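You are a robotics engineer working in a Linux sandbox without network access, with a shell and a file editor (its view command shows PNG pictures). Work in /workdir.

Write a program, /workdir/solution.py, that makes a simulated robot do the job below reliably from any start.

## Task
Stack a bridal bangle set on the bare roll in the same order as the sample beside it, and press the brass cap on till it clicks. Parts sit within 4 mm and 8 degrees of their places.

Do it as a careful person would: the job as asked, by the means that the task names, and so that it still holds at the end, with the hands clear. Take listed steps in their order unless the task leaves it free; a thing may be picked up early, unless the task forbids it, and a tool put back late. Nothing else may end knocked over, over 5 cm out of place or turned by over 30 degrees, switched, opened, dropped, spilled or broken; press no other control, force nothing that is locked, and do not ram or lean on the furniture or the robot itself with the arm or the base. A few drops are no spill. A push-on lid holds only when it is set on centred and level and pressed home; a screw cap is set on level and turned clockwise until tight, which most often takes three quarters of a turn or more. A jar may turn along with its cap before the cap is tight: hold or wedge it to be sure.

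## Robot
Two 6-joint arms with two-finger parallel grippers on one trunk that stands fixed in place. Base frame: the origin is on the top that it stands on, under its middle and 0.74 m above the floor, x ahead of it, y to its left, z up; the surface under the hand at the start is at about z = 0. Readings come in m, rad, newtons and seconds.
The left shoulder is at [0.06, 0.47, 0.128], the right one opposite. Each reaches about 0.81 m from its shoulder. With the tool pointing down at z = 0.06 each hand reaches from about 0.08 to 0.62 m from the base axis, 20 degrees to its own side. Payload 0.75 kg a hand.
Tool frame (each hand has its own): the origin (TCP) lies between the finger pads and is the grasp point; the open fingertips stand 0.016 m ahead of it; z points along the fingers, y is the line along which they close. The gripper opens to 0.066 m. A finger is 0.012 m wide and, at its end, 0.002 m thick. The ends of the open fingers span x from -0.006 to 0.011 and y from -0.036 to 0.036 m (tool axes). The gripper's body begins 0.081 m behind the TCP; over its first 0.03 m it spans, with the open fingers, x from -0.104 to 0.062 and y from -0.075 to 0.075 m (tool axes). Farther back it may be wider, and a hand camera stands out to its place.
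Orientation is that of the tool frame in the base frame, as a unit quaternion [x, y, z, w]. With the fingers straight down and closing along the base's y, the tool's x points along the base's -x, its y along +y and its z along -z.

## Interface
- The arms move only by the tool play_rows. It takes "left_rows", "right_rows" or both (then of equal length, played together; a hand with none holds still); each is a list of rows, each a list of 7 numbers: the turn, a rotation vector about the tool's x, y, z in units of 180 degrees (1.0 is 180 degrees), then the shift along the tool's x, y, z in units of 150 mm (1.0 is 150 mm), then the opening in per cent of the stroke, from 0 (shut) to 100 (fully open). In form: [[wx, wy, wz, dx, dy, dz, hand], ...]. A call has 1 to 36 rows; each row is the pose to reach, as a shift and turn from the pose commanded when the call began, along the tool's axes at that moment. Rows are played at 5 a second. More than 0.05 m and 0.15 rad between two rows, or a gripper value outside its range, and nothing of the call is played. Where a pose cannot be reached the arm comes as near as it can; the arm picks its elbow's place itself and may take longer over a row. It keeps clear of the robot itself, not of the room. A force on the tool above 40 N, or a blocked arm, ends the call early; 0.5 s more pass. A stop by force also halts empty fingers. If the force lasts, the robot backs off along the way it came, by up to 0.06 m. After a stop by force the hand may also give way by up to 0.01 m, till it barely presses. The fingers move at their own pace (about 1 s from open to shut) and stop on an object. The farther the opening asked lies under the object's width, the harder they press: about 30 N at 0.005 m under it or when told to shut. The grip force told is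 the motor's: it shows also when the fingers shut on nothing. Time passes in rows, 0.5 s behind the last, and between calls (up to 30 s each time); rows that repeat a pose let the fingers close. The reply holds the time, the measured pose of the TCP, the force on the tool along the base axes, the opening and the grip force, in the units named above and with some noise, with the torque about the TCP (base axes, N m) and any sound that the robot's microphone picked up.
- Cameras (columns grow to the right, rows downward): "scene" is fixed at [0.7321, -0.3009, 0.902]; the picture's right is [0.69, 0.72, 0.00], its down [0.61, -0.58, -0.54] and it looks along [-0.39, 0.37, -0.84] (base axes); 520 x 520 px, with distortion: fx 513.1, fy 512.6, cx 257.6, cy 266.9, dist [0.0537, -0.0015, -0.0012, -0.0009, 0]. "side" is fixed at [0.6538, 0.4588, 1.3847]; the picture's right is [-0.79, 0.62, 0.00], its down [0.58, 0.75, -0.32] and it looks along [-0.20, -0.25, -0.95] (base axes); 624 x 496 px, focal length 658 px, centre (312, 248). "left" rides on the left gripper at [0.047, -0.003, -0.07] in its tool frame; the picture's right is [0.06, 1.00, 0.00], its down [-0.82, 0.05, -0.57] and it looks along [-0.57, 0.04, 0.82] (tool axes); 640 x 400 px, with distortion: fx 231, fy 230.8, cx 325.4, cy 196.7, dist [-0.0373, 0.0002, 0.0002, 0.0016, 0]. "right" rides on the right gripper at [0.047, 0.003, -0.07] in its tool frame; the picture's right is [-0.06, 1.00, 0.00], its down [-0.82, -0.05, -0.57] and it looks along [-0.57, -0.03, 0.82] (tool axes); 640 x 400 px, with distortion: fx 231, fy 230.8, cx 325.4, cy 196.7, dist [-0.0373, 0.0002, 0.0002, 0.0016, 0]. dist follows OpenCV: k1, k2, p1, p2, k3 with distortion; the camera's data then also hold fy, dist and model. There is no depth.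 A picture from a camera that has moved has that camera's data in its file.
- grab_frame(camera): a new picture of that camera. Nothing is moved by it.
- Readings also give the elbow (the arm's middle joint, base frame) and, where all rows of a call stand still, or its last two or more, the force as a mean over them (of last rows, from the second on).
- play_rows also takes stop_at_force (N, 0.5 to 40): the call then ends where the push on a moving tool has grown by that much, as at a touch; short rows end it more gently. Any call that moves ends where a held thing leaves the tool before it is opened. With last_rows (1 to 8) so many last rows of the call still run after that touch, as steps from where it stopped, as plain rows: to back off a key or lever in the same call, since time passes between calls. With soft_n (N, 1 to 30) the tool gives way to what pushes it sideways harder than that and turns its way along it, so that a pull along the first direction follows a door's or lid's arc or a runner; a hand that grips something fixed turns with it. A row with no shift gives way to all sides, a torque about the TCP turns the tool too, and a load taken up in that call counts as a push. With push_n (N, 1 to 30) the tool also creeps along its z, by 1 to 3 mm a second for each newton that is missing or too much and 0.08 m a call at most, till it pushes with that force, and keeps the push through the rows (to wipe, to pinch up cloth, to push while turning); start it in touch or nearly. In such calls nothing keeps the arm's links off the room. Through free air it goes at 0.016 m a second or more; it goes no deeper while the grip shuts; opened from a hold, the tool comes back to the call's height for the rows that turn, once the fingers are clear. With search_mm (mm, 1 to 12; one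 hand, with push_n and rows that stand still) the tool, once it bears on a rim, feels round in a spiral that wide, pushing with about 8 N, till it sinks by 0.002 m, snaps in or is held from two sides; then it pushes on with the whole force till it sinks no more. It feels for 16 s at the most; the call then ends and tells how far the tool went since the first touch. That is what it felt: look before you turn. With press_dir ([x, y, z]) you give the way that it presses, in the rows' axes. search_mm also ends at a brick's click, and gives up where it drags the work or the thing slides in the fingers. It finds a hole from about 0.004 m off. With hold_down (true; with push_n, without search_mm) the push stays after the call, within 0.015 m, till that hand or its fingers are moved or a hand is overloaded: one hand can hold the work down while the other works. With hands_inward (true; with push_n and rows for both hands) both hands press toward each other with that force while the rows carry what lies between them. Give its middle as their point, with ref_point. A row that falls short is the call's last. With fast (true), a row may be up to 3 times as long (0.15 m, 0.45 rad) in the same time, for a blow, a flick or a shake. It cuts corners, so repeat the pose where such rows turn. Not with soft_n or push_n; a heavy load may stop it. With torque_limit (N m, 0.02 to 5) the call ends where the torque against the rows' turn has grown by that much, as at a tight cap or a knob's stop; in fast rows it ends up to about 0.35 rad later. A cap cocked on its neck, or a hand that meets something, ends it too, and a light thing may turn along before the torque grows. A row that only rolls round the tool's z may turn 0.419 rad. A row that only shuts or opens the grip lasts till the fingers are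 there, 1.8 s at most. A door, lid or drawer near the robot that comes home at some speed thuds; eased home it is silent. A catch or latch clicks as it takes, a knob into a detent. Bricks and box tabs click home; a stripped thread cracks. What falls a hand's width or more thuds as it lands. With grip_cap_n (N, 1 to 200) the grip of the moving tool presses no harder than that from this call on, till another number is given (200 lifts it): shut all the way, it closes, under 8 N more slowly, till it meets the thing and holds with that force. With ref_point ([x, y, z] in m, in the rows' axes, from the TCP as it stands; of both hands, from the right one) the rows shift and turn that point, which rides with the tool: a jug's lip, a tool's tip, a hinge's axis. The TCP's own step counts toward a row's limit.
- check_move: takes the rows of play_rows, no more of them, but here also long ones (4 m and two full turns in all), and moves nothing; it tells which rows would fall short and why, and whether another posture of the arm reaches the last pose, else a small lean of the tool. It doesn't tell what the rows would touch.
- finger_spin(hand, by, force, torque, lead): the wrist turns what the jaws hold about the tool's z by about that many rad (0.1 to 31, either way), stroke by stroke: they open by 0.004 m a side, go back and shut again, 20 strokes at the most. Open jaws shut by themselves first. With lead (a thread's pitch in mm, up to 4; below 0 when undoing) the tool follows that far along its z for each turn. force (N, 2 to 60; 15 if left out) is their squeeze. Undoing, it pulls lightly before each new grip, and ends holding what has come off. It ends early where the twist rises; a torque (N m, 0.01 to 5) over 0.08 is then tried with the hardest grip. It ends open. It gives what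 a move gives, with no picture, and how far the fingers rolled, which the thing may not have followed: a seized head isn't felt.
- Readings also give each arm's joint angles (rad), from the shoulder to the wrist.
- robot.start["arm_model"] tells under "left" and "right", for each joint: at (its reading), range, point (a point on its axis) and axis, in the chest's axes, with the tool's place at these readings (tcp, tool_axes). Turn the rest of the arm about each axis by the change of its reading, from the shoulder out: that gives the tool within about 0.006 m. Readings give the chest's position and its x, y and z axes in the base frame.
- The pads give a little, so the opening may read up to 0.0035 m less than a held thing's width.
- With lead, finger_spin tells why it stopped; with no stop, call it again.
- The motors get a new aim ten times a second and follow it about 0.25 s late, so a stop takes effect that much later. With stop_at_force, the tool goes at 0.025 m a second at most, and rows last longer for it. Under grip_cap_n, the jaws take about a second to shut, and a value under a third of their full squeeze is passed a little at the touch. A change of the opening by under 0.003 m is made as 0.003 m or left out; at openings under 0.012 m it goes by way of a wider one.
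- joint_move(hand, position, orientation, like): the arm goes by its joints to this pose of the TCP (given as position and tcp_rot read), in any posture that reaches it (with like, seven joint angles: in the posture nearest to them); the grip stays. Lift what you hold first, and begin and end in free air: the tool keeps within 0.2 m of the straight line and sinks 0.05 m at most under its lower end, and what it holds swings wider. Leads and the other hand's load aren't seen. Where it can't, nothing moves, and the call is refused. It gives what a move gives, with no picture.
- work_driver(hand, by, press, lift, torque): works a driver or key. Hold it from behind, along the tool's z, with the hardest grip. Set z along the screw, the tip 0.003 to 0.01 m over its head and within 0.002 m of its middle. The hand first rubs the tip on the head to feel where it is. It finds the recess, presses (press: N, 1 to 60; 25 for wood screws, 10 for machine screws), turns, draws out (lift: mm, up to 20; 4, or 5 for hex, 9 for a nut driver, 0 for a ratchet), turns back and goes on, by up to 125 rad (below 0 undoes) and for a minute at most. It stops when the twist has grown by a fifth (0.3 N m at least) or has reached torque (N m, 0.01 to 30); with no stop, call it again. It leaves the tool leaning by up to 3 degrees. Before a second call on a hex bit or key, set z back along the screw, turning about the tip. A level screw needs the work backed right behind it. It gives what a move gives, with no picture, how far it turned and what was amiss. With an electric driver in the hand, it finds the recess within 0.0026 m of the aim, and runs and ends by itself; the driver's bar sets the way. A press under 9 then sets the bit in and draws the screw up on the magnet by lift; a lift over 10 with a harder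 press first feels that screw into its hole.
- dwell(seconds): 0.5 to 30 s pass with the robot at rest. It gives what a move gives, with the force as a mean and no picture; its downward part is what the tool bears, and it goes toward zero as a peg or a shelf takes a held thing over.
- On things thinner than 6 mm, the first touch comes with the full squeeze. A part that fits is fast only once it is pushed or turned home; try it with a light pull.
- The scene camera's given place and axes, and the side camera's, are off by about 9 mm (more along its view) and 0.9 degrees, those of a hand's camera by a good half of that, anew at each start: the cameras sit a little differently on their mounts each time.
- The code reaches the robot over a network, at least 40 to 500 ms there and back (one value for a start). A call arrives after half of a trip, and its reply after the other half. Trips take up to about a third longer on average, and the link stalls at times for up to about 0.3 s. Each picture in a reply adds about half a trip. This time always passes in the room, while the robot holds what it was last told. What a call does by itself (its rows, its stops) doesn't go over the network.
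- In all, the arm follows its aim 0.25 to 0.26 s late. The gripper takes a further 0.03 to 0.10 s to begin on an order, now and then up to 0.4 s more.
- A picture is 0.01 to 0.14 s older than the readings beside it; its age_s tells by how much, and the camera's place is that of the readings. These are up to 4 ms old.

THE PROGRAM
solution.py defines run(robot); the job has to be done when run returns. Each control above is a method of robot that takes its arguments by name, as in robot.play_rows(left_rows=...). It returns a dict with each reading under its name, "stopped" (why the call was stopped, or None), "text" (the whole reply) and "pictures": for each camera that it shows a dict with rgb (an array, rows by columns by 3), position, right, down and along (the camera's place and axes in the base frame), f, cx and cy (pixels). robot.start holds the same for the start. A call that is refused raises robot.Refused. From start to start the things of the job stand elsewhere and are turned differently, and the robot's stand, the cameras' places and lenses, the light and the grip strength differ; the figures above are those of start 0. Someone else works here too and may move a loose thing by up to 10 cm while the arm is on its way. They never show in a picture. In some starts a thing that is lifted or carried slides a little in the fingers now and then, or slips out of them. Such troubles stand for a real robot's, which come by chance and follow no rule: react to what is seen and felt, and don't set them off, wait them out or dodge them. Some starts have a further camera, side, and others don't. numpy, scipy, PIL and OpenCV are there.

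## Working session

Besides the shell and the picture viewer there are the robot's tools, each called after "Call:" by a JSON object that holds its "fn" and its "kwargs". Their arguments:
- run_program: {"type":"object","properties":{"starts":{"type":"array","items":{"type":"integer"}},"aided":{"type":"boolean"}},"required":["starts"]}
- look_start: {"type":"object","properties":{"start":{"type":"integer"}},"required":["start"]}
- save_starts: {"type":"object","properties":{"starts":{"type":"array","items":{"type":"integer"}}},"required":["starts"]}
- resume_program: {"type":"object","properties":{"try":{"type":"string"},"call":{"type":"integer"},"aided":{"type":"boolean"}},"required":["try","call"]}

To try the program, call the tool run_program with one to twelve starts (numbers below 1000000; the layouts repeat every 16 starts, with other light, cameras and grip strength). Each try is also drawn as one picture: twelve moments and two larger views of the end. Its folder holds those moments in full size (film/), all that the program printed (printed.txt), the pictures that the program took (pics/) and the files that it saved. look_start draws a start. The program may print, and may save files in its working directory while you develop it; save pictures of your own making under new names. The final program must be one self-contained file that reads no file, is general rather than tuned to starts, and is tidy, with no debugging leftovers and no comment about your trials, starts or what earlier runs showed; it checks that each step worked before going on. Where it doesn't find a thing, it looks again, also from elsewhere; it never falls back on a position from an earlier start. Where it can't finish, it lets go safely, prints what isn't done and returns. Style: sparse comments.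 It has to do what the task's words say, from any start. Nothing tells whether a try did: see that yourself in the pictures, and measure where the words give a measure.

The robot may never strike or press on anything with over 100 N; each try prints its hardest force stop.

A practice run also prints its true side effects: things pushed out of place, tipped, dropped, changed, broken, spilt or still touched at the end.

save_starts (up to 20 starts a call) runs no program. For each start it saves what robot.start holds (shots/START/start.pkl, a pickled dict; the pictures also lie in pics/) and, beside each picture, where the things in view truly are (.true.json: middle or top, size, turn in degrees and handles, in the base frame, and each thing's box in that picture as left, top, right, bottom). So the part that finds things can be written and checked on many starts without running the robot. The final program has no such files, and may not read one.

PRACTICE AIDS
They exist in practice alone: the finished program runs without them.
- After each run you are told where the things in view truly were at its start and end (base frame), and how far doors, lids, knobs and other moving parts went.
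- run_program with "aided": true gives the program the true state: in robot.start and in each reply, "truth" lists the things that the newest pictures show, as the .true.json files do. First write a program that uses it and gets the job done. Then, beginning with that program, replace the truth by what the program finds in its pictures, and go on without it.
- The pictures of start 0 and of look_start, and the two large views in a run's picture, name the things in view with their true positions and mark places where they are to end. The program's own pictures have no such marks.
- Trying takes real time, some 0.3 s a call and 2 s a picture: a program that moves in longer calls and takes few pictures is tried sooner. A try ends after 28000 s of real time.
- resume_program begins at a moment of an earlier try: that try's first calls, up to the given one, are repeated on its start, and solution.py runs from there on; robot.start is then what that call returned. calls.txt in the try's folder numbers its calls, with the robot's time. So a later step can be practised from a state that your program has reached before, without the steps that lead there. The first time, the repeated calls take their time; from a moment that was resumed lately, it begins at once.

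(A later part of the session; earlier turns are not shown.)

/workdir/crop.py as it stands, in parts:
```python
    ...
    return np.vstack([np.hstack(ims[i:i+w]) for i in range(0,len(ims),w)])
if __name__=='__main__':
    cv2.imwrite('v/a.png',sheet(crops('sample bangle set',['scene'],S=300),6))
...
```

```bash
cd /workdir; ls -R runs/002_start0 | head -60; head -c 900 runs/002_start0/printed.txt; echo; sed -n 3,30p runs/002_start0/printed.txt | grep -v "^right\|^chest"| cut -c1-900; grep -a "fall\|short" runs/002_start0/printed.txt | cut -c1-1500; head -5 runs/002_start0/calls.txt; python3 - <<'E'
for l in open('/workdir/runs/002_start0/printed.txt'):
    if l.startswith('('): print(l.strip(),end=' ')
    if l.startswith("{'stopped'") and 'left_position' in l:
        d=eval(l[:l.rindex('}')+1]); print(d['clock'],d['left_position'],d['left_tcp_rot'],d['left_wrist_force'],d['left_opening'],d['left_joint angles'],l[l.rindex('}')+1:].strip()[:16])
E
```

```text
runs/002_start0:
calls.txt
film
film.png
pics
printed.txt
solution.py

runs/002_start0/film:
00_0s.png
01_7s.png
02_12s.png
03_17s.png
04_22s.png
05_28s.png
06_28s.png
07_33s.png
08_38s.png
09_43s.png
10_50s.png
11_50s.png

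runs/002_start0/pics:
000_left.json
000_left.png
000_right.json
000_right.png
000_scene.json
000_scene.png
000_side.json
000_side.png
003_left.json
003_left.png
005_left.json
005_left.png
008_left.json
008_left.png
010_left.json
010_left.png
012_left.json
012_left.png
047_left.json
047_left.png
049_left.json
049_left.png
['Refused', 'start']
[{'name': 'bare bangle roll', 'centre': [0.335, 0.148, 0.078], 'size': [0.096, 0.096, 0.138], 'yaw': 90.0, 'tilt': 0, 'foot_top_z': [0.009, 0.147]}, {'name': 'beaded gold bangle', 'centre': [0.279, 0.018, 0.015], 'size': [0.06, 0.059, 0.012], 'yaw': 90.0, 'tilt': 0, 'foot_top_z': [0.009, 0.021]}, {'name': 'red bangle', 'centre': [0.532, 0.494, 0.013], 'size': [0.06, 0.059, 0.008], 'yaw': 98.0, 'tilt': 0, 'foot_top_z': [0.009, 0.017]}, {'name': 'carved white bangle', 'centre': [0.497, -0.181, 0.014], 'size': [0.06, 0.059, 0.01], 'yaw': 125.0, 'tilt': 0, 'foot_top_z': [0.009, 0.019]}, {'name': 'red bangle', 'centre': [0.377, 0.278, 0.013], 'size': [0.06, 0.059, 0.008], 'yaw': 90.0, 'tilt': 0, 'foot_top_z': [0.009, 0.017]}, {'name': 'green bangle', 'centre': [0.354, 0.003, 0.013], 'size': [0.06, 0.059, 0.008], 'yaw': 175.0, 'tilt': 0, 'foot_top_z': [0.009, 0.017]}, {'na
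clock: 1.1
left_position: [0.4019, 0.3407, 0.2687]
left_tcp_rot: [0.001, 1.0, 0.003, -0.004]
left_wrist_force: [0.7, 0.1, 1.0]
left_mean force: [2.08, -0.79, 1.91]
left_torque: [-0.01, 0.14, 0.01]
left_opening: 0.0661
left_finger_force: 0.1
left_joint angles: [0.363, 0.038, 0.0, 1.389, -0.002, 1.726, 0.36]
left_elbow: [0.1262, 0.445, 0.426]
left joints allow a turn about the tool's z of: [3.316, -2.618]
['stopped', 'text', 'clock', 'left_position', 'left_tcp_rot', 'left_wrist_force', 'left_mean force', 'left_torque', 'left_opening', 'left_finger_force', 'left_joint angles', 'left_elbow', 'right_position', 'right_tcp_rot', 'right_wrist_force', 'right_mean force', 'right_torque', 'right_opening', 'right_finger_force', 'right_joint angles', 'right_elbow', "left joints allow a turn about the tool's z of", 'chest position', 'chest axes', 'truth', 'pictures']
{'stopped': None, 'clock': 1.1, 'left_position': [0.4019, 0.3407, 0.2687], 'left_tcp_rot': [0.001, 1.0, 0.003, -0.004], 'left_wrist_force': [0.7, 0.1, 1.0], 'left_mean force': [2.08, -0.79, 1.91], 'left_torque': [-0.01, 0.14, 0.01], 'left_opening': 0.0661, 'left_finger_force': 0.1, 'left_joint angles': [0.363, 0.038, 0.0, 1.389, -0.002, 1.726, 0.36], 'left_elbow': [0.1262, 0.445, 0.426], "left joints allow a turn about the tool's z of": [3.316, -2.618]} [] 0.5924224853515625
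{'stopped': None, 'clock': 2.6, 'left_position': [0.4019, 0.3407, 0.2686], 'left_tcp_rot': [0.001, 1.0, 0.003, -0.005], 'left_wrist_force': [1.3, 0.0, 2.4], 'left_mean force': [1.96, -0.76, 1.57], 'left_torque': [0.0, 0.11, 0.01], 'left_opening': 0.0501, 'left_finger_force': 0.0, 'left_joint angles': [0.363, 0.038, 0.0, 1.389, -0.002, 1.726, 0.36], 'left_elbow': [0.1262, 0.445, 0.426], "left joints allow a turn about the tool's z of": [3.316, -2.618]} [] 1.2576682567596436
{'stopped': None} ['left'] 1.959195613861084
{'stopped': None, 'clock': 4.5, 'left_position': [0.4019, 0.3408, 0.2685], 'left_tcp_rot': [0.001, 1.0, 0.003, -0.005], 'left_wrist_force': [-0.3, 0.2, -0.3], 'left_mean force': [-0.05, 0.14, -0.06], 'left_torque': [-0.03, -0.03, 0.0], 'left_opening': 0.033, 'left_finger_force': 0.0, 'left_joint angles': [0.363, 0.038, 0.0, 1.391, -0.002, 1.726, 0.36], 'left_elbow': [0.1262, 0.445, 0.426], "left joints allow a turn about the tool's z of": [3.316, -2.618]} [] 2.782322883605957
{'stopped': None} ['left'] 3.525148630142212
{'stopped': None, 'text': 'left hand would fall short: row 1 (row 1: the arm is stretched; short by 0.311 m and 0.0 rad; no clear posture reaches the last pose from here)', 'left hand would fall short': 'row 1 (row 1: the arm is stretched; short by 0.311 m and 0.0 rad; no clear posture reaches the last pose from here)', 'truth': [{'name': 'bare bangle roll', 'centre': [0.335, 0.148, 0.078], 'size': [0.096, 0.096, 0.138], 'yaw': 90.0, 'tilt': 0, 'foot_top_z': [0.009, 0.147]}, {'name': 'beaded gold bangle', 'centre': [0.279, 0.018, 0.015], 'size': [0.06, 0.059, 0.012], 'yaw': 90.0, 'tilt': 0, 'foot_top_z': [0.009, 0.021]}, {'name': 'red bangle', 'centre': [0.532, 0.494, 0.013], 'size': [0.06, 0.059, 0.008], 'yaw': 98.0, 'tilt': 0, 'foot_top_z':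 [0.009, 0.017]}, {'name': 'carved white bangle', 'centre': [0.497, -0.181, 0.014], 'size': [0.06, 0.059, 0.01], 'yaw': 125.0, 'tilt': 0, 'foot_top_z': [0.009, 0.019]}, {'name': 'red bangle', 'centre': [0.377, 0.278, 0.013], 'size': [0.06, 0.059, 0.008], 'yaw': 90.0, 'tilt': 0, 'foot_top_z': [0.009, 0.017]}, {'name': 'green bangle', 'centre': [0.354, 0.003, 0.013], 'size': [0.06, 0.059, 0.008], 'yaw': 175.0, 'tilt': 0, 'foot_top_z': [0.009, 0.017]}, {'name': 'studded black bangle', 'centre': [0.496, 0.273, 0.014], 'size': [0.06, 0.059, 0.01], 'yaw': 3.0, 'tilt': 0, 'foot_top_z': [0.009, 0.019]}, {'name': 'studded black bangle', 'centre': [0.279, -0.08, 0.014], 'size': [0.06, 0.059, 0.01], 'yaw': 90.0, 'tilt': 0, 'foot_top_z': [0.009, 0.01
1 1.1 s play_rows
2 2.6 s play_rows
3 2.9 s grab_frame
4 4.5 s play_rows
5 4.9 s grab_frame
1.1 [0.4019, 0.3407, 0.2687] [0.001, 1.0, 0.003, -0.004] [0.7, 0.1, 1.0] 0.0661 [0.363, 0.038, 0.0, 1.389, -0.002, 1.726, 0.36] [] 0.59242248535
2.6 [0.4019, 0.3407, 0.2686] [0.001, 1.0, 0.003, -0.005] [1.3, 0.0, 2.4] 0.0501 [0.363, 0.038, 0.0, 1.389, -0.002, 1.726, 0.36] [] 1.25766825675
4.5 [0.4019, 0.3408, 0.2685] [0.001, 1.0, 0.003, -0.005] [-0.3, 0.2, -0.3] 0.033 [0.363, 0.038, 0.0, 1.391, -0.002, 1.726, 0.36] [] 2.78232288360
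6.5 [0.4019, 0.3408, 0.2686] [0.001, 1.0, 0.003, -0.004] [0.0, -0.5, 0.4] 0.0171 [0.363, 0.038, 0.0, 1.389, -0.002, 1.726, 0.36] [] 4.29049468040
8.5 [0.4019, 0.3408, 0.2687] [0.001, 1.0, 0.003, -0.004] [-0.1, 0.0, -0.2] 0.0 [0.363, 0.038, 0.0, 1.389, -0.002, 1.726, 0.36] [] 5.64848804473
11.1 [0.4019, 0.3408, 0.2686] [0.001, 1.0, 0.003, -0.004] [1.4, -1.6, 2.3] 0.0661 [0.363, 0.038, 0.0, 1.389, -0.002, 1.726, 0.36] [] 7.16632485389
(0, 0, 0.04) 13.2 [0.4032, 0.3403, 0.2281] [0.001, 1.0, 0.005, -0.009] [7.0, -2.1, 3.6] 0.0661 [0.363, 0.038, 0.0, 1.524, -0.003, 1.6, 0.36] [] 8.81872940063
(0, 0, 0.04) 14.4 [0.4017, 0.3408, 0.1878] [0.001, 1.0, 0.004, -0.008] [5.4, -1.9, 2.4] 0.0661 [0.363, 0.04, 0.0, 1.658, -0.003, 1.463, 0.361] [] 9.43794131278
(0, 0, 0.04) 15.7 [0.401, 0.3409, 0.1552] [0.002, 1.0, 0.001, 0.003] [0.5, -0.4, 4.0] 0.0661 [0.363, 0.042, 0.0, 1.765, -0.003, 1.33, 0.36] [] 10.0421376228
(0.002, 0, 0) 16.9 [0.4, 0.3413, 0.1535] [0.002, 1.0, 0.001, 0.001] [1.3, 0.0, 3.3] 0.0661 [0.363, 0.042, 0.0, 1.77, -0.003, 1.328, 0.36] [] 10.6126251220
(0.002, 0, 0) 18.2 [0.3981, 0.3419, 0.151] [0.001, 1.0, 0.003, -0.003] [3.2, -1.2, 3.4] 0.0661 [0.363, 0.044, 0.0, 1.778, -0.003, 1.326, 0.361] [] 11.3800621032
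(0.002, 0, 0) 19.4 [0.3964, 0.342, 0.1491] [0.001, 1.0, 0.004, -0.005] [4.7, -0.4, 1.9] 0.0661 [0.365, 0.042, 0.0, 1.785, -0.003, 1.326, 0.365] [] 11.9584522247
(0.002, 0, 0) 20.7 [0.3944, 0.342, 0.1475] [0.001, 1.0, 0.005, -0.008] [6.5, -1.9, 2.5] 0.0661 [0.367, 0.042, 0.0, 1.792, -0.003, 1.326, 0.367] [] 12.5282378196
(-0.002, 0, 0) 22.0 [0.3942, 0.3411, 0.1471] [0.001, 1.0, 0.004, -0.008] [3.3, -0.9, 0.9] 0.0661 [0.37, 0.042, 0.0, 1.792, -0.003, 1.325, 0.368] [] 13.1052873134
(-0.002, 0, 0) 23.2 [0.3942, 0.3411, 0.1471] [0.001, 1.0, 0.004, -0.008] [-0.6, 0.1, -1.3] 0.0661 [0.37, 0.042, 0.0, 1.792, -0.003, 1.325, 0.368] [] 13.8646266460
(-0.002, 0, 0) 24.5 [0.3959, 0.3405, 0.1492] [0.001, 1.0, 0.003, -0.004] [-5.5, 1.7, -3.3] 0.0661 [0.37, 0.042, 0.0, 1.785, -0.003, 1.325, 0.368] [] 14.4182357788
(-0.002, 0, 0) 25.7 [0.398, 0.3405, 0.1509] [0.001, 1.0, 0.003, -0.001] [-7.7, 3.1, -1.9] 0.0661 [0.367, 0.042, 0.0, 1.78, -0.003, 1.325, 0.365] [] 14.9945809841
(-0.002, 0, 0) 27.0 [0.3999, 0.3405, 0.151] [0.001, 1.0, 0.002, -0.001] [-7.4, 1.8, -2.0] 0.0661 [0.367, 0.047, 0.0, 1.773, -0.003, 1.325, 0.365] [] 15.5539977550
(0, 0.002, 0) 28.2 [0.4006, 0.342, 0.151] [0.001, 1.0, 0.002, -0.001] [-4.1, 1.2, -1.2] 0.0661 [0.361, 0.047, 0.0, 1.773, -0.003, 1.325, 0.36] [] 16.1318318843
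(0, 0.002, 0) 29.5 [0.4013, 0.3438, 0.1511] [0.001, 1.0, 0.002, -0.001] [-2.8, 0.7, 0.4] 0.0661 [0.356, 0.049, 0.0, 1.772, -0.003, 1.325, 0.356] [] 16.9190652370
(0, 0.002, 0) 30.7 [0.4021, 0.3454, 0.1509] [0.0, 1.0, 0.002, -0.001] [-0.4, -0.6, 1.1] 0.0661 [0.351, 0.049, 0.0, 1.772, -0.003, 1.325, 0.351] [] 17.5557808876
(0, 0.002, 0) 32.0 [0.4028, 0.348, 0.1507] [0.001, 1.0, 0.003, -0.001] [0.2, 0.1, 1.1] 0.0661 [0.344, 0.049, 0.0, 1.773, -0.003, 1.325, 0.342] [] 18.2075693607
(0, -0.002, 0) 33.2 [0.4028, 0.348, 0.1506] [0.001, 1.0, 0.003, -0.001] [-3.2, 0.6, -1.7] 0.0661 [0.344, 0.049, 0.0, 1.773, -0.003, 1.325, 0.342] [] 18.7566125392
(0, -0.002, 0) 34.5 [0.4022, 0.346, 0.1508] [0.0, 1.0, 0.003, -0.001] [-3.8, 2.5, -1.6] 0.0661 [0.349, 0.049, 0.0, 1.772, -0.003, 1.325, 0.349] [] 19.5345017910
(0, -0.002, 0) 35.7 [0.402, 0.3451, 0.1509] [0.0, 1.0, 0.003, -0.001] [-4.5, 3.3, -0.8] 0.0661 [0.351, 0.049, 0.0, 1.772, -0.003, 1.325, 0.351] [] 20.1452322006
(0, -0.002, 0) 37.0 [0.4017, 0.3427, 0.1509] [0.0, 1.0, 0.002, -0.001] [-5.3, 2.8, -2.6] 0.0661 [0.358, 0.049, 0.0, 1.77, -0.003, 1.325, 0.358] [] 20.7078328132
(0, -0.002, 0) 38.2 [0.4013, 0.3413, 0.1512] [0.001, 1.0, 0.002, 0.0] [-7.1, 3.1, -2.3] 0.0661 [0.363, 0.051, 0.0, 1.77, -0.003, 1.325, 0.361] [] 21.2625741958
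(0, 0, -0.002) 39.5 [0.4023, 0.3408, 0.1521] [0.001, 1.0, 0.002, 0.0] [-6.7, 2.6, -1.9] 0.0661 [0.363, 0.052, 0.0, 1.763, -0.003, 1.328, 0.361] [] 22.0298078060
(0, 0, -0.002) 40.7 [0.4015, 0.3411, 0.1529] [0.001, 1.0, 0.003, -0.003] [-5.3, 2.6, -3.7] 0.0661 [0.363, 0.052, 0.0, 1.761, -0.003, 1.337, 0.361] [] 22.6037931442
(0, 0, -0.002) 42.0 [0.4012, 0.3409, 0.1534] [0.001, 1.0, 0.004, -0.003] [-5.4, 2.5, -3.6] 0.0661 [0.363, 0.052, 0.0, 1.758, -0.003, 1.34, 0.363] [] 23.1897213459
(0, 0, -0.002) 43.2 [0.4013, 0.3406, 0.1554] [0.001, 1.0, 0.004, -0.003] [-5.7, 2.7, -2.9] 0.0661 [0.363, 0.052, 0.0, 1.751, -0.003, 1.347, 0.363] [] 23.7583162784
(0, 0, -0.002) 44.5 [0.401, 0.3407, 0.1561] [0.001, 1.0, 0.004, -0.005] [-4.1, 2.0, -3.7] 0.0661 [0.365, 0.052, 0.0, 1.749, -0.003, 1.353, 0.363] [] 24.5528748035
46.4 [0.3757, 0.3759, 0.0797] [0.003, 1.0, 0.004, -0.016] [8.8, -3.0, -0.9] 0.0661 [0.29, 0.049, 0.0, 2.03, 0.0, 1.098, 0.283] [] 26.2310361862
49.8 [0.3747, 0.3766, 0.0792] [0.002, 1.0, 0.004, -0.016] [6.5, -2.4, -1.2] 0.0661 [0.288, 0.045, 0.0, 2.035, 0.002, 1.096, 0.283] [] 28.2293620109
```

```bash
cd /workdir; cat > sheet.py <<'E'
import cv2,numpy as np,sys,glob,os
def sheet(ims,w):
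    ims=list(ims)+[ims[0]*0]*(-len(ims)%w)
    return np.vstack([np.hstack(ims[i:i+w]) for i in range(0,len(ims),w)])
if __name__=='__main__':
    out,w,sc=sys.argv[1],int(sys.argv[2]),float(sys.argv[3])
    ims=[]
    for f in sys.argv[4:]:
        im=cv2.imread(f); im=cv2.resize(im,None,fx=sc,fy=sc,interpolation=cv2.INTER_AREA if sc<1 else cv2.INTER_CUBIC)
        if ims: im=cv2.resize(im,ims[0].shape[1::-1])
        cv2.putText(im,os.path.basename(f)[:-4],(3,im.shape[0]-6),0,.5,(0,255,255),1); ims.append(im)
    cv2.imwrite(out,sheet(ims,w))
E
python3 sheet.py v/a.png 2 1.2 runs/002_start0/pics/{003,005,008,010,047,049}_left.png
```

```text
(no output)
```

View /workdir/v/a.png

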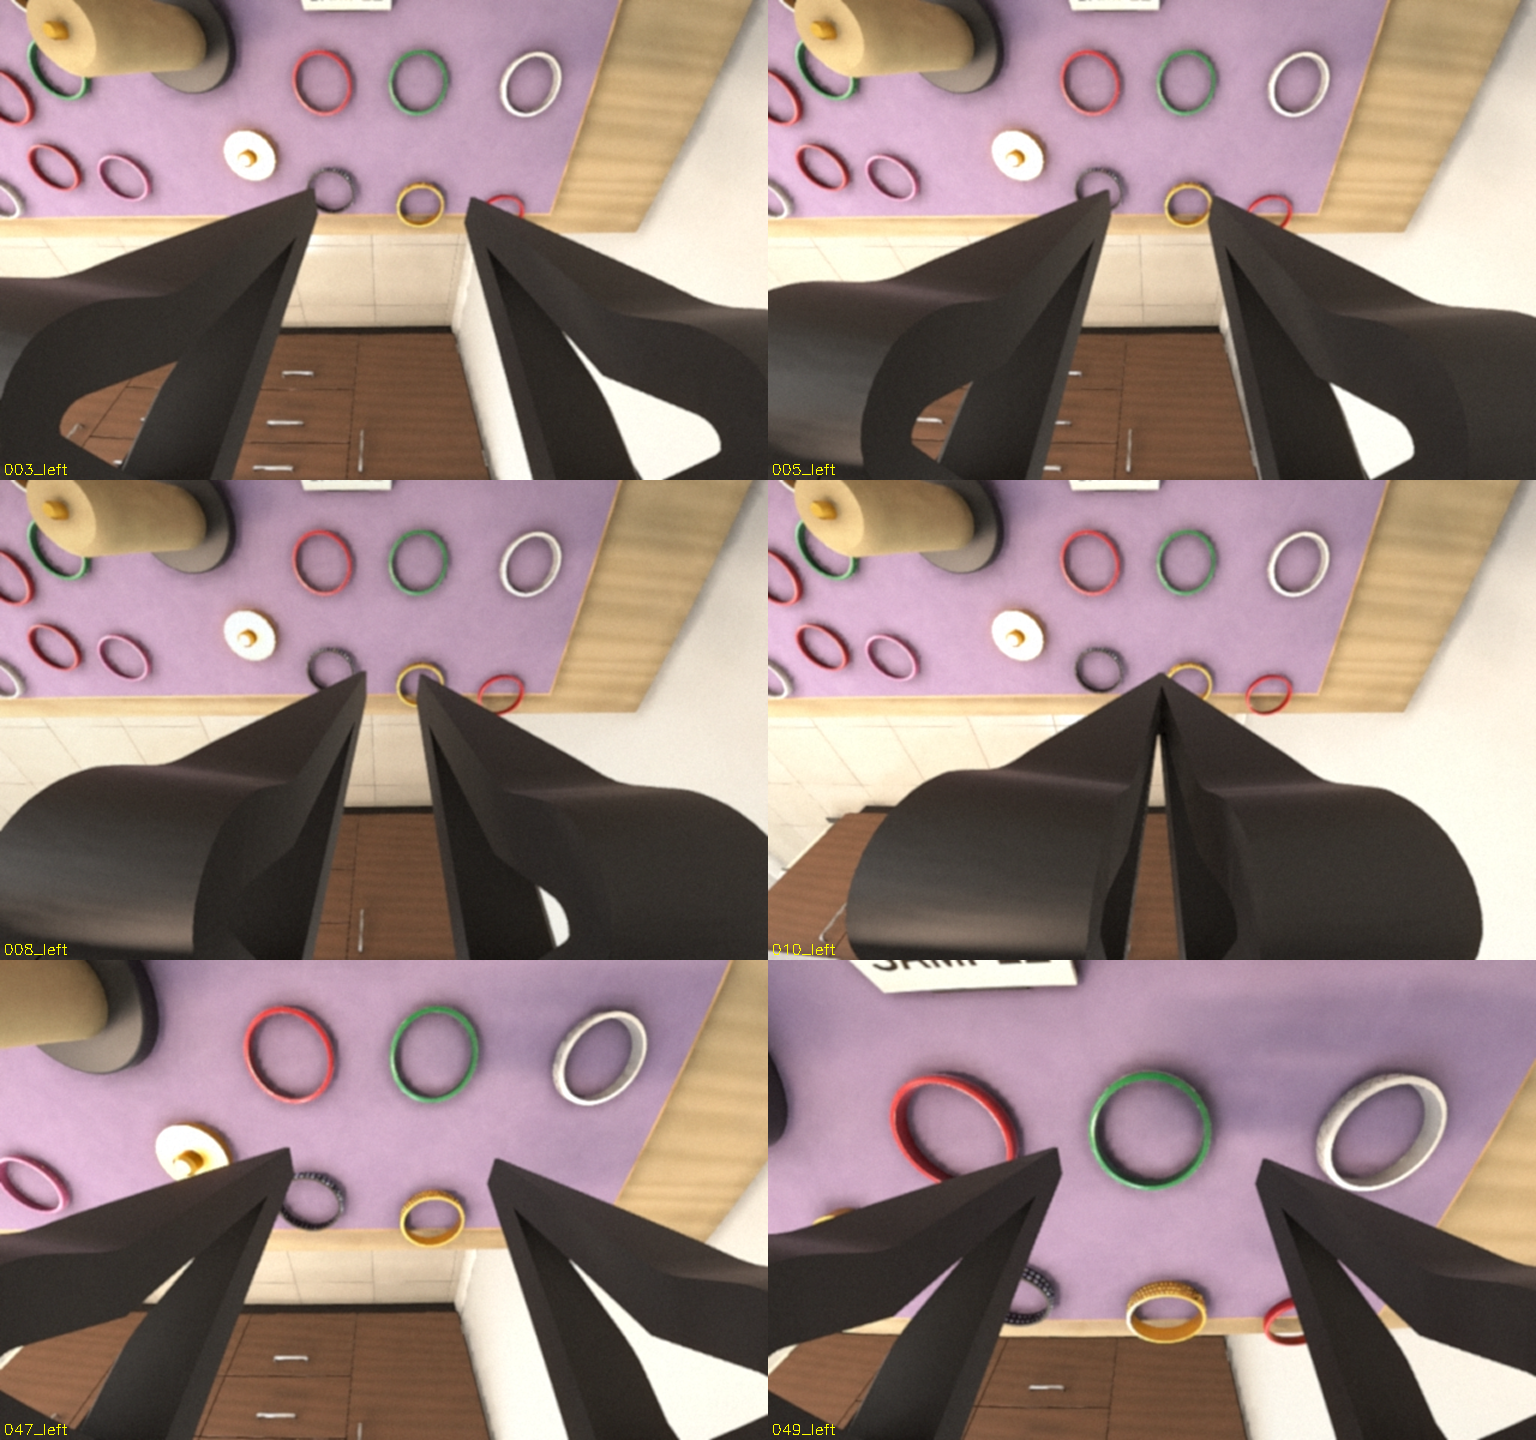

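```bash
cd /workdir; df -h . | tail -1; cat > explib.py <<'E'
import numpy as np, pickle
from scipy.spatial.transform import Rotation as Rot
SH={'left':np.array([.06,.47,.128]),'right':np.array([.06,-.47,.128])}
def tool(yaw,pitch,roll=0):
    return (Rot.from_euler('z',yaw)*Rot.from_euler('y',-pitch)*Rot.from_euler('y',np.pi)*Rot.from_euler('z',roll)).as_matrix()
def radial(h,p): return np.arctan2(p[1]-SH[h][1],p[0]-SH[h][0])
LOG=[]
class Arm:
    def __init__(s,robot,h):
        s.robot,s.h=robot,h; s.o=100; s.take(robot.start); s.cp,s.cR=s.p.copy(),s.R.copy()
    def take(s,r):
        s.r=r; s.p=np.array(r[s.h+'_position']); s.R=Rot.from_quat(r[s.h+'_tcp_rot']).as_matrix(); s.q=np.array(r[s.h+'_joint angles'])
        if r['stopped']: print('STOP',r['stopped'])
    def jm(s,p,R):
        s.take(s.robot.joint_move(hand=s.h,position=list(map(float,p)),orientation=list(map(float,Rot.from_matrix(R).as_quat())))); s.cp,s.cR=np.array(p,float),R
    def go(s,p,R=None,o=None,step=.03,hold=1,**kw):
        R=s.cR if R is None else R; s.o=s.o if o is None else o
        d=s.cR.T@(np.array(p)-s.cp); w=Rot.from_matrix(s.cR.T@R).as_rotvec()
        n=int(max(1,np.ceil(max(np.linalg.norm(d)/step,np.linalg.norm(w)/.12))))
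        rows=[[*(w*i/n/np.pi),*(d*i/n/.15),s.o] for i in list(range(1,n+1))+[n]*hold]
        s.take(s.robot.play_rows(**{s.h+'_rows':[list(map(float,r)) for r in rows]},**kw)); s.cp,s.cR=np.array(p,float),R
    def snap(s,tag='',cam=None):
        r=s.robot.grab_frame(camera=cam or s.h); pic=r['pictures'][cam or s.h]
        LOG.append(dict(tag=tag,h=s.h,cam=cam or s.h,pic={k:v for k,v in pic.items() if k!='rgb'},p=s.p,R=s.R,q=s.q,cp=s.cp,cR=s.cR,o=s.r[s.h+'_opening'],f=s.r[s.h+'_wrist_force'],truth=r.get('truth')))
        pickle.dump(dict(log=LOG,model=s.robot.start.get('arm_model')),open('log.pkl','wb'))
        return pic
E
cat explib.py - > solution.py <<'E'
def run(robot):
    T=robot.start['truth']
    pos=lambda n:[np.array(t['centre']) for t in T if n in t['name']]
    roll=pos('bare')[0]; sam=pos('sample')[0]; cap=pos('cap')[0]
    A={h:Arm(robot,h) for h in SH}
    park=lambda h:np.array([.36,SH[h][1],.28])
    for h,a in A.items():
        p0=a.p.copy(); a.jm(a.p,a.R); print(h,'sag',a.p-p0)
        a.go(park(h),tool(0,0))
    for h,a in A.items():
        sg=1 if h=='left' else -1
        for o in (0,30,65,100):
            a.go([.33,sg*.3,.26],tool(-sg*1.0,-.3),o,hold=3); a.snap('fingers')
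        for (x,y,z,dy,pi) in [(.3,.35,.25,0,0),(.4,.3,.25,0,-.3),(.4,.15,.25,0,0),(.3,.1,.25,0,0),(.3,.1,.25,1,0),(.3,.2,.25,-1,0),(.4,.3,.25,-1.5,0),(.45,.3,.25,-.7,.3),(.3,.2,.25,0,.3),(.35,.05,.25,0,.3),(.3,.35,.25,0,0)]:
            p=np.array([x,sg*y,z]); a.go(p,tool(radial(h,p)+sg*dy,pi)); a.snap('survey')
        for t in T:
            c=np.array(t['centre'])
            if not(t['name'].endswith('bangle') or 'cap' in t['name']) or (sg*(c[1]-roll[1])<0 and 'cap' not in t['name']): continue
            if 'cap' in t['name'] and h=='right': continue
            d=np.linalg.norm((c-SH[h])[:2]); pi=0 if (d<.52 and h=='left' and 'cap' not in t['name']) else .5
            R=tool(radial(h,c),pi)
            a.go([c[0],c[1],.22],R); a.go([c[0],c[1],.10],R); a.snap('mid '+t['name']); a.go([c[0],c[1],.07],R); a.snap('low '+t['name']); a.go([c[0],c[1],.22],R)
        d=np.linalg.norm((roll-SH[h])[:2])
        for pi in (0,.35,.7):
            if np.hypot(d-.2*np.sin(pi),.22+.2*np.cos(pi)-.128)>.598: continue
            R=tool(radial(h,roll),pi)
            for z in (.22,.19):
                a.go([roll[0],roll[1],z],R); a.snap('roll')
        if h=='left':
            a.go([.4,sam[1]+.1,.25],tool(-1.2,0))
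            a.go([sam[0]+.08,sam[1]+.10,.2],tool(-2.2,0)); a.snap('sample')
            a.go([sam[0]+.08,sam[1]+.10,.12],tool(-2.2,.5)); a.snap('sample')
            a.go([sam[0]+.05,sam[1]+.06,.10],tool(-2.2,.7)); a.snap('sample')
            a.go([sam[0]+.08,sam[1]+.10,.25],tool(-2.2,0))
        a.go(a.cp+[0,0,.02]); a.go(park(h),tool(0,0))
E
```

```text
/dev/vda        252G  1.5G   80G   2% /
```

Call:
{"fn": "run_program", "kwargs": {"starts": [0,2,5], "aided": true}}

```text
start 0: the program ran to its end; ended at 260 s after 172 calls; force stops 0; side effects: none; picture: runs/003_start0/film.png
truly, at the start (base frame, m): bare bangle roll middle [0.335, 0.148, 0.078], turned 90.0 degrees; beaded gold bangle middle [0.279, 0.018, 0.015], turned 90.0 degrees; red bangle middle [0.532, 0.494, 0.013], turned 98.0 degrees; carved white bangle middle [0.497, -0.181, 0.014], turned 125.0 degrees; red bangle middle [0.377, 0.278, 0.013], turned 90.0 degrees; green bangle middle [0.354, 0.003, 0.013], turned 175.0 degrees; studded black bangle middle [0.496, 0.273, 0.014], turned 3.0 degrees; studded black bangle middle [0.279, -0.08, 0.014], turned 90.0 degrees; green bangle middle [0.377, 0.376, 0.013], turned 90.0 degrees; red bangle middle [0.377, -0.08, 0.013], turned 90.0 degrees; carved white bangle middle [0.377, 0.493, 0.014], turned -61.0 degrees; red bangle middle [0.459, -0.069, 0.013], turned -164.0 degrees; beaded gold bangle middle [0.515, 0.385, 0.015], turned -13.0 degrees; brass roll cap middle [0.45, 0.185, 0.021], turned -95.0 degrees; sample bangle set middle [0.26, 0.308, 0.085], turned 90.0 degrees; blue bangle middle [0.377, -0.178, 0.013], turned 90.0 degrees
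truly, at the end (base frame, m): bare bangle roll middle [0.335, 0.148, 0.078], turned 90.0 degrees; beaded gold bangle middle [0.279, 0.018, 0.015], turned 90.0 degrees; red bangle middle [0.532, 0.494, 0.013], turned 98.0 degrees; carved white bangle middle [0.497, -0.181, 0.014], turned 125.0 degrees; red bangle middle [0.377, 0.278, 0.013], turned 90.0 degrees; green bangle middle [0.354, 0.003, 0.013], turned 175.0 degrees; studded black bangle middle [0.496, 0.273, 0.014], turned 3.0 degrees; studded black bangle middle [0.279, -0.08, 0.014], turned 90.0 degrees; green bangle middle [0.377, 0.376, 0.013], turned 90.0 degrees; red bangle middle [0.377, -0.08, 0.013], turned 90.0 degrees; carved white bangle middle [0.377, 0.493, 0.014], turned -61.0 degrees; red bangle middle [0.459, -0.069, 0.013], turned -164.0 degrees; beaded gold bangle middle [0.515, 0.385, 0.015], turned -13.0 degrees; brass roll cap middle [0.45, 0.185, 0.021], turned -95.0 degrees; sample bangle set middle [0.26, 0.308, 0.085], turned 90.0 degrees; boxed cuff middle [0.235, -0.595, 0.034], turned 180.0 degrees
left sag [ 1.e-04  0.e+00 -5.e-04]
right sag [ 1.0e-04  4.0e-04 -3.8e-03]

start 2: the program ran to its end; ended at 238 s after 174 calls; force stops 0; side effects: none; picture: runs/003_start2/film.png
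truly, at the start (base frame, m): bare bangle roll middle [0.32, -0.023, 0.078], turned 89.0 degrees; beaded gold bangle middle [0.27, -0.114, 0.015], turned -88.0 degrees; red bangle middle [0.53, 0.309, 0.013], turned -102.0 degrees; carved white bangle middle [0.511, -0.378, 0.014], turned -131.0 degrees; red bangle middle [0.365, 0.106, 0.013], turned 89.0 degrees; green bangle middle [0.359, -0.154, 0.013], turned 89.0 degrees; studded black bangle middle [0.532, 0.067, 0.012], turned -114.0 degrees; studded black bangle middle [0.277, -0.332, 0.014], turned -82.0 degrees; green bangle middle [0.361, 0.229, 0.013], turned 70.0 degrees; red bangle middle [0.357, -0.252, 0.013], turned 89.0 degrees; carved white bangle middle [0.368, 0.335, 0.014], turned 36.0 degrees; red bangle middle [0.513, -0.257, 0.013], turned -42.0 degrees; beaded gold bangle middle [0.509, 0.223, 0.015], turned -95.0 degrees; brass roll cap middle [0.442, -0.058, 0.021], turned 168.0 degrees; sample bangle set middle [0.249, 0.139, 0.085], turned 89.0 degrees; purple work board middle [0.35, -0.024, 0.005], turned 89.0 degrees
truly, at the end (base frame, m): bare bangle roll middle [0.32, -0.023, 0.078], turned 89.0 degrees; beaded gold bangle middle [0.27, -0.114, 0.015], turned -88.0 degrees; red bangle middle [0.53, 0.309, 0.013], turned -102.0 degrees; carved white bangle middle [0.511, -0.378, 0.014], turned -131.0 degrees; red bangle middle [0.365, 0.106, 0.013], turned 89.0 degrees; green bangle middle [0.359, -0.154, 0.013], turned 89.0 degrees; studded black bangle middle [0.532, 0.067, 0.012], turned -114.0 degrees; studded black bangle middle [0.277, -0.332, 0.014], turned -82.0 degrees; green bangle middle [0.361, 0.229, 0.013], turned 70.0 degrees; red bangle middle [0.357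, -0.252, 0.013], turned 89.0 degrees; carved white bangle middle [0.368, 0.335, 0.014], turned 36.0 degrees; red bangle middle [0.513, -0.257, 0.013], turned -42.0 degrees; beaded gold bangle middle [0.509, 0.223, 0.015], turned -95.0 degrees; brass roll cap middle [0.442, -0.058, 0.021], turned 168.0 degrees; blue bangle middle [0.355, -0.35, 0.013], turned 89.0 degrees; boxed cuff middle [0.235, -0.695, 0.034], turned 180.0 degrees
left sag [ 4.0e-04 -1.0e-04 -2.9e-03]
right sag [ 0.      0.0004 -0.0008]

start 5: the program ran to its end; ended at 246 s after 170 calls; force stops 0; side effects: none; picture: runs/003_start5/film.png
truly, at the start (base frame, m): bare bangle roll middle [0.315, 0.108, 0.078], turned 90.0 degrees; beaded gold bangle middle [0.238, -0.055, 0.015], turned -115.0 degrees; red bangle middle [0.506, 0.421, 0.013], turned -33.0 degrees; carved white bangle middle [0.504, -0.209, 0.014], turned 111.0 degrees; red bangle middle [0.357, 0.238, 0.013], turned 90.0 degrees; green bangle middle [0.357, -0.022, 0.013], turned 90.0 degrees; studded black bangle middle [0.482, 0.204, 0.014], turned 162.0 degrees; studded black bangle middle [0.252, -0.174, 0.014], turned 107.0 degrees; green bangle middle [0.362, 0.365, 0.013], turned 86.0 degrees; red bangle middle [0.357, -0.12, 0.013], turned 90.0 degrees; carved white bangle middle [0.344, 0.455, 0.014], turned -135.0 degrees; red bangle middle [0.441, -0.106, 0.013], turned -75.0 degrees; beaded gold bangle middle [0.486, 0.316, 0.015], turned 56.0 degrees; brass roll cap middle [0.506, 0.091, 0.021], turned 17.0 degrees; sample bangle set middle [0.24, 0.269, 0.085], turned 90.0 degrees; purple work board middle [0.345, 0.108, 0.005], turned 90.0 degrees
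truly, at the end (base frame, m): bare bangle roll middle [0.315, 0.108, 0.078], turned 90.0 degrees; beaded gold bangle middle [0.238, -0.055, 0.015], turned -115.0 degrees; red bangle middle [0.506, 0.421, 0.013], turned -33.0 degrees; carved white bangle middle [0.504, -0.209, 0.014], turned 111.0 degrees; red bangle middle [0.357, 0.238, 0.013], turned 90.0 degrees; green bangle middle [0.408, 0.049, 0.013], turned 90.0 degrees; studded black bangle middle [0.482, 0.204, 0.014], turned 162.0 degrees; studded black bangle middle [0.252, -0.174, 0.014], turned 107.0 degrees; green bangle middle [0.362, 0.365, 0.013], turned 86.0 degrees; red bangle middle [0.357, -0.12, 0.013], turned 90.0 degrees; carved white bangle middle [0.344, 0.455, 0.014], turned -135.0 degrees; red bangle middle [0.441, -0.106, 0.013], turned -75.0 degrees; beaded gold bangle middle [0.486, 0.316, 0.015], turned 56.0 degrees; brass roll cap middle [0.506, 0.091, 0.021], turned 17.0 degrees; boxed cuff middle [0.235, -0.545, 0.034], turned 180.0 degrees; sample bangle set middle [0.24, 0.269, 0.085], turned 90.0 degrees
left sag [-1.e-04  3.e-04 -1.e-03]
right sag [ 0.0005  0.0006 -0.0021]
```

```bash
cd /workdir; ls runs/003_start0; cat > data.py <<'E'
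import pickle,glob,cv2,numpy as np,json,re
from sheet import sheet
np.set_printoptions(precision=4,suppress=True,linewidth=170)
def load(run):
    d=pickle.load(open(glob.glob(f'runs/{run}/**/log.pkl',recursive=True)[0],'rb'))
    fs=[f for f in sorted(glob.glob(f'runs/{run}/pics/*.png'),key=lambda f:int(f.split('/')[-1].split('_')[0])) if '/000_' not in f]
    L=d['log']; fs=fs[len(fs)-len(L):]
    for e,f in zip(L,fs):
        e['file']=f; e['pic']['rgb']=cv2.imread(f)[...,::-1].copy()
    return L,d['model']
def truth(s):
    th={}
    for f in glob.glob(f'shots/{s%16}/pics/*.true.json'):
        for t in json.load(open(f))['things']: th[(t['name'],tuple(t['centre']))]=t
    return list(th.values())
def save(f,ims,w):
    cv2.imwrite(f,sheet(ims,w)[...,::-1])
E
python3 -c "
from data import *
L,m=load('003_start2')
ims=[e['pic']['rgb'] for e in L if e['tag'] in('roll','sample')]
print(len(ims)); save('v/a.png',ims[:12],3)
ims=[cv2.resize(e['pic']['rgb'][40:240,225:425],None,fx=2,fy=2,interpolation=cv2.INTER_CUBIC) for e in L if e['tag'].startswith('low')]
save('v/b.png',ims,5)
"
```

```text
calls.txt
film
film.png
log.pkl
pics
printed.txt
solution.py
13
```

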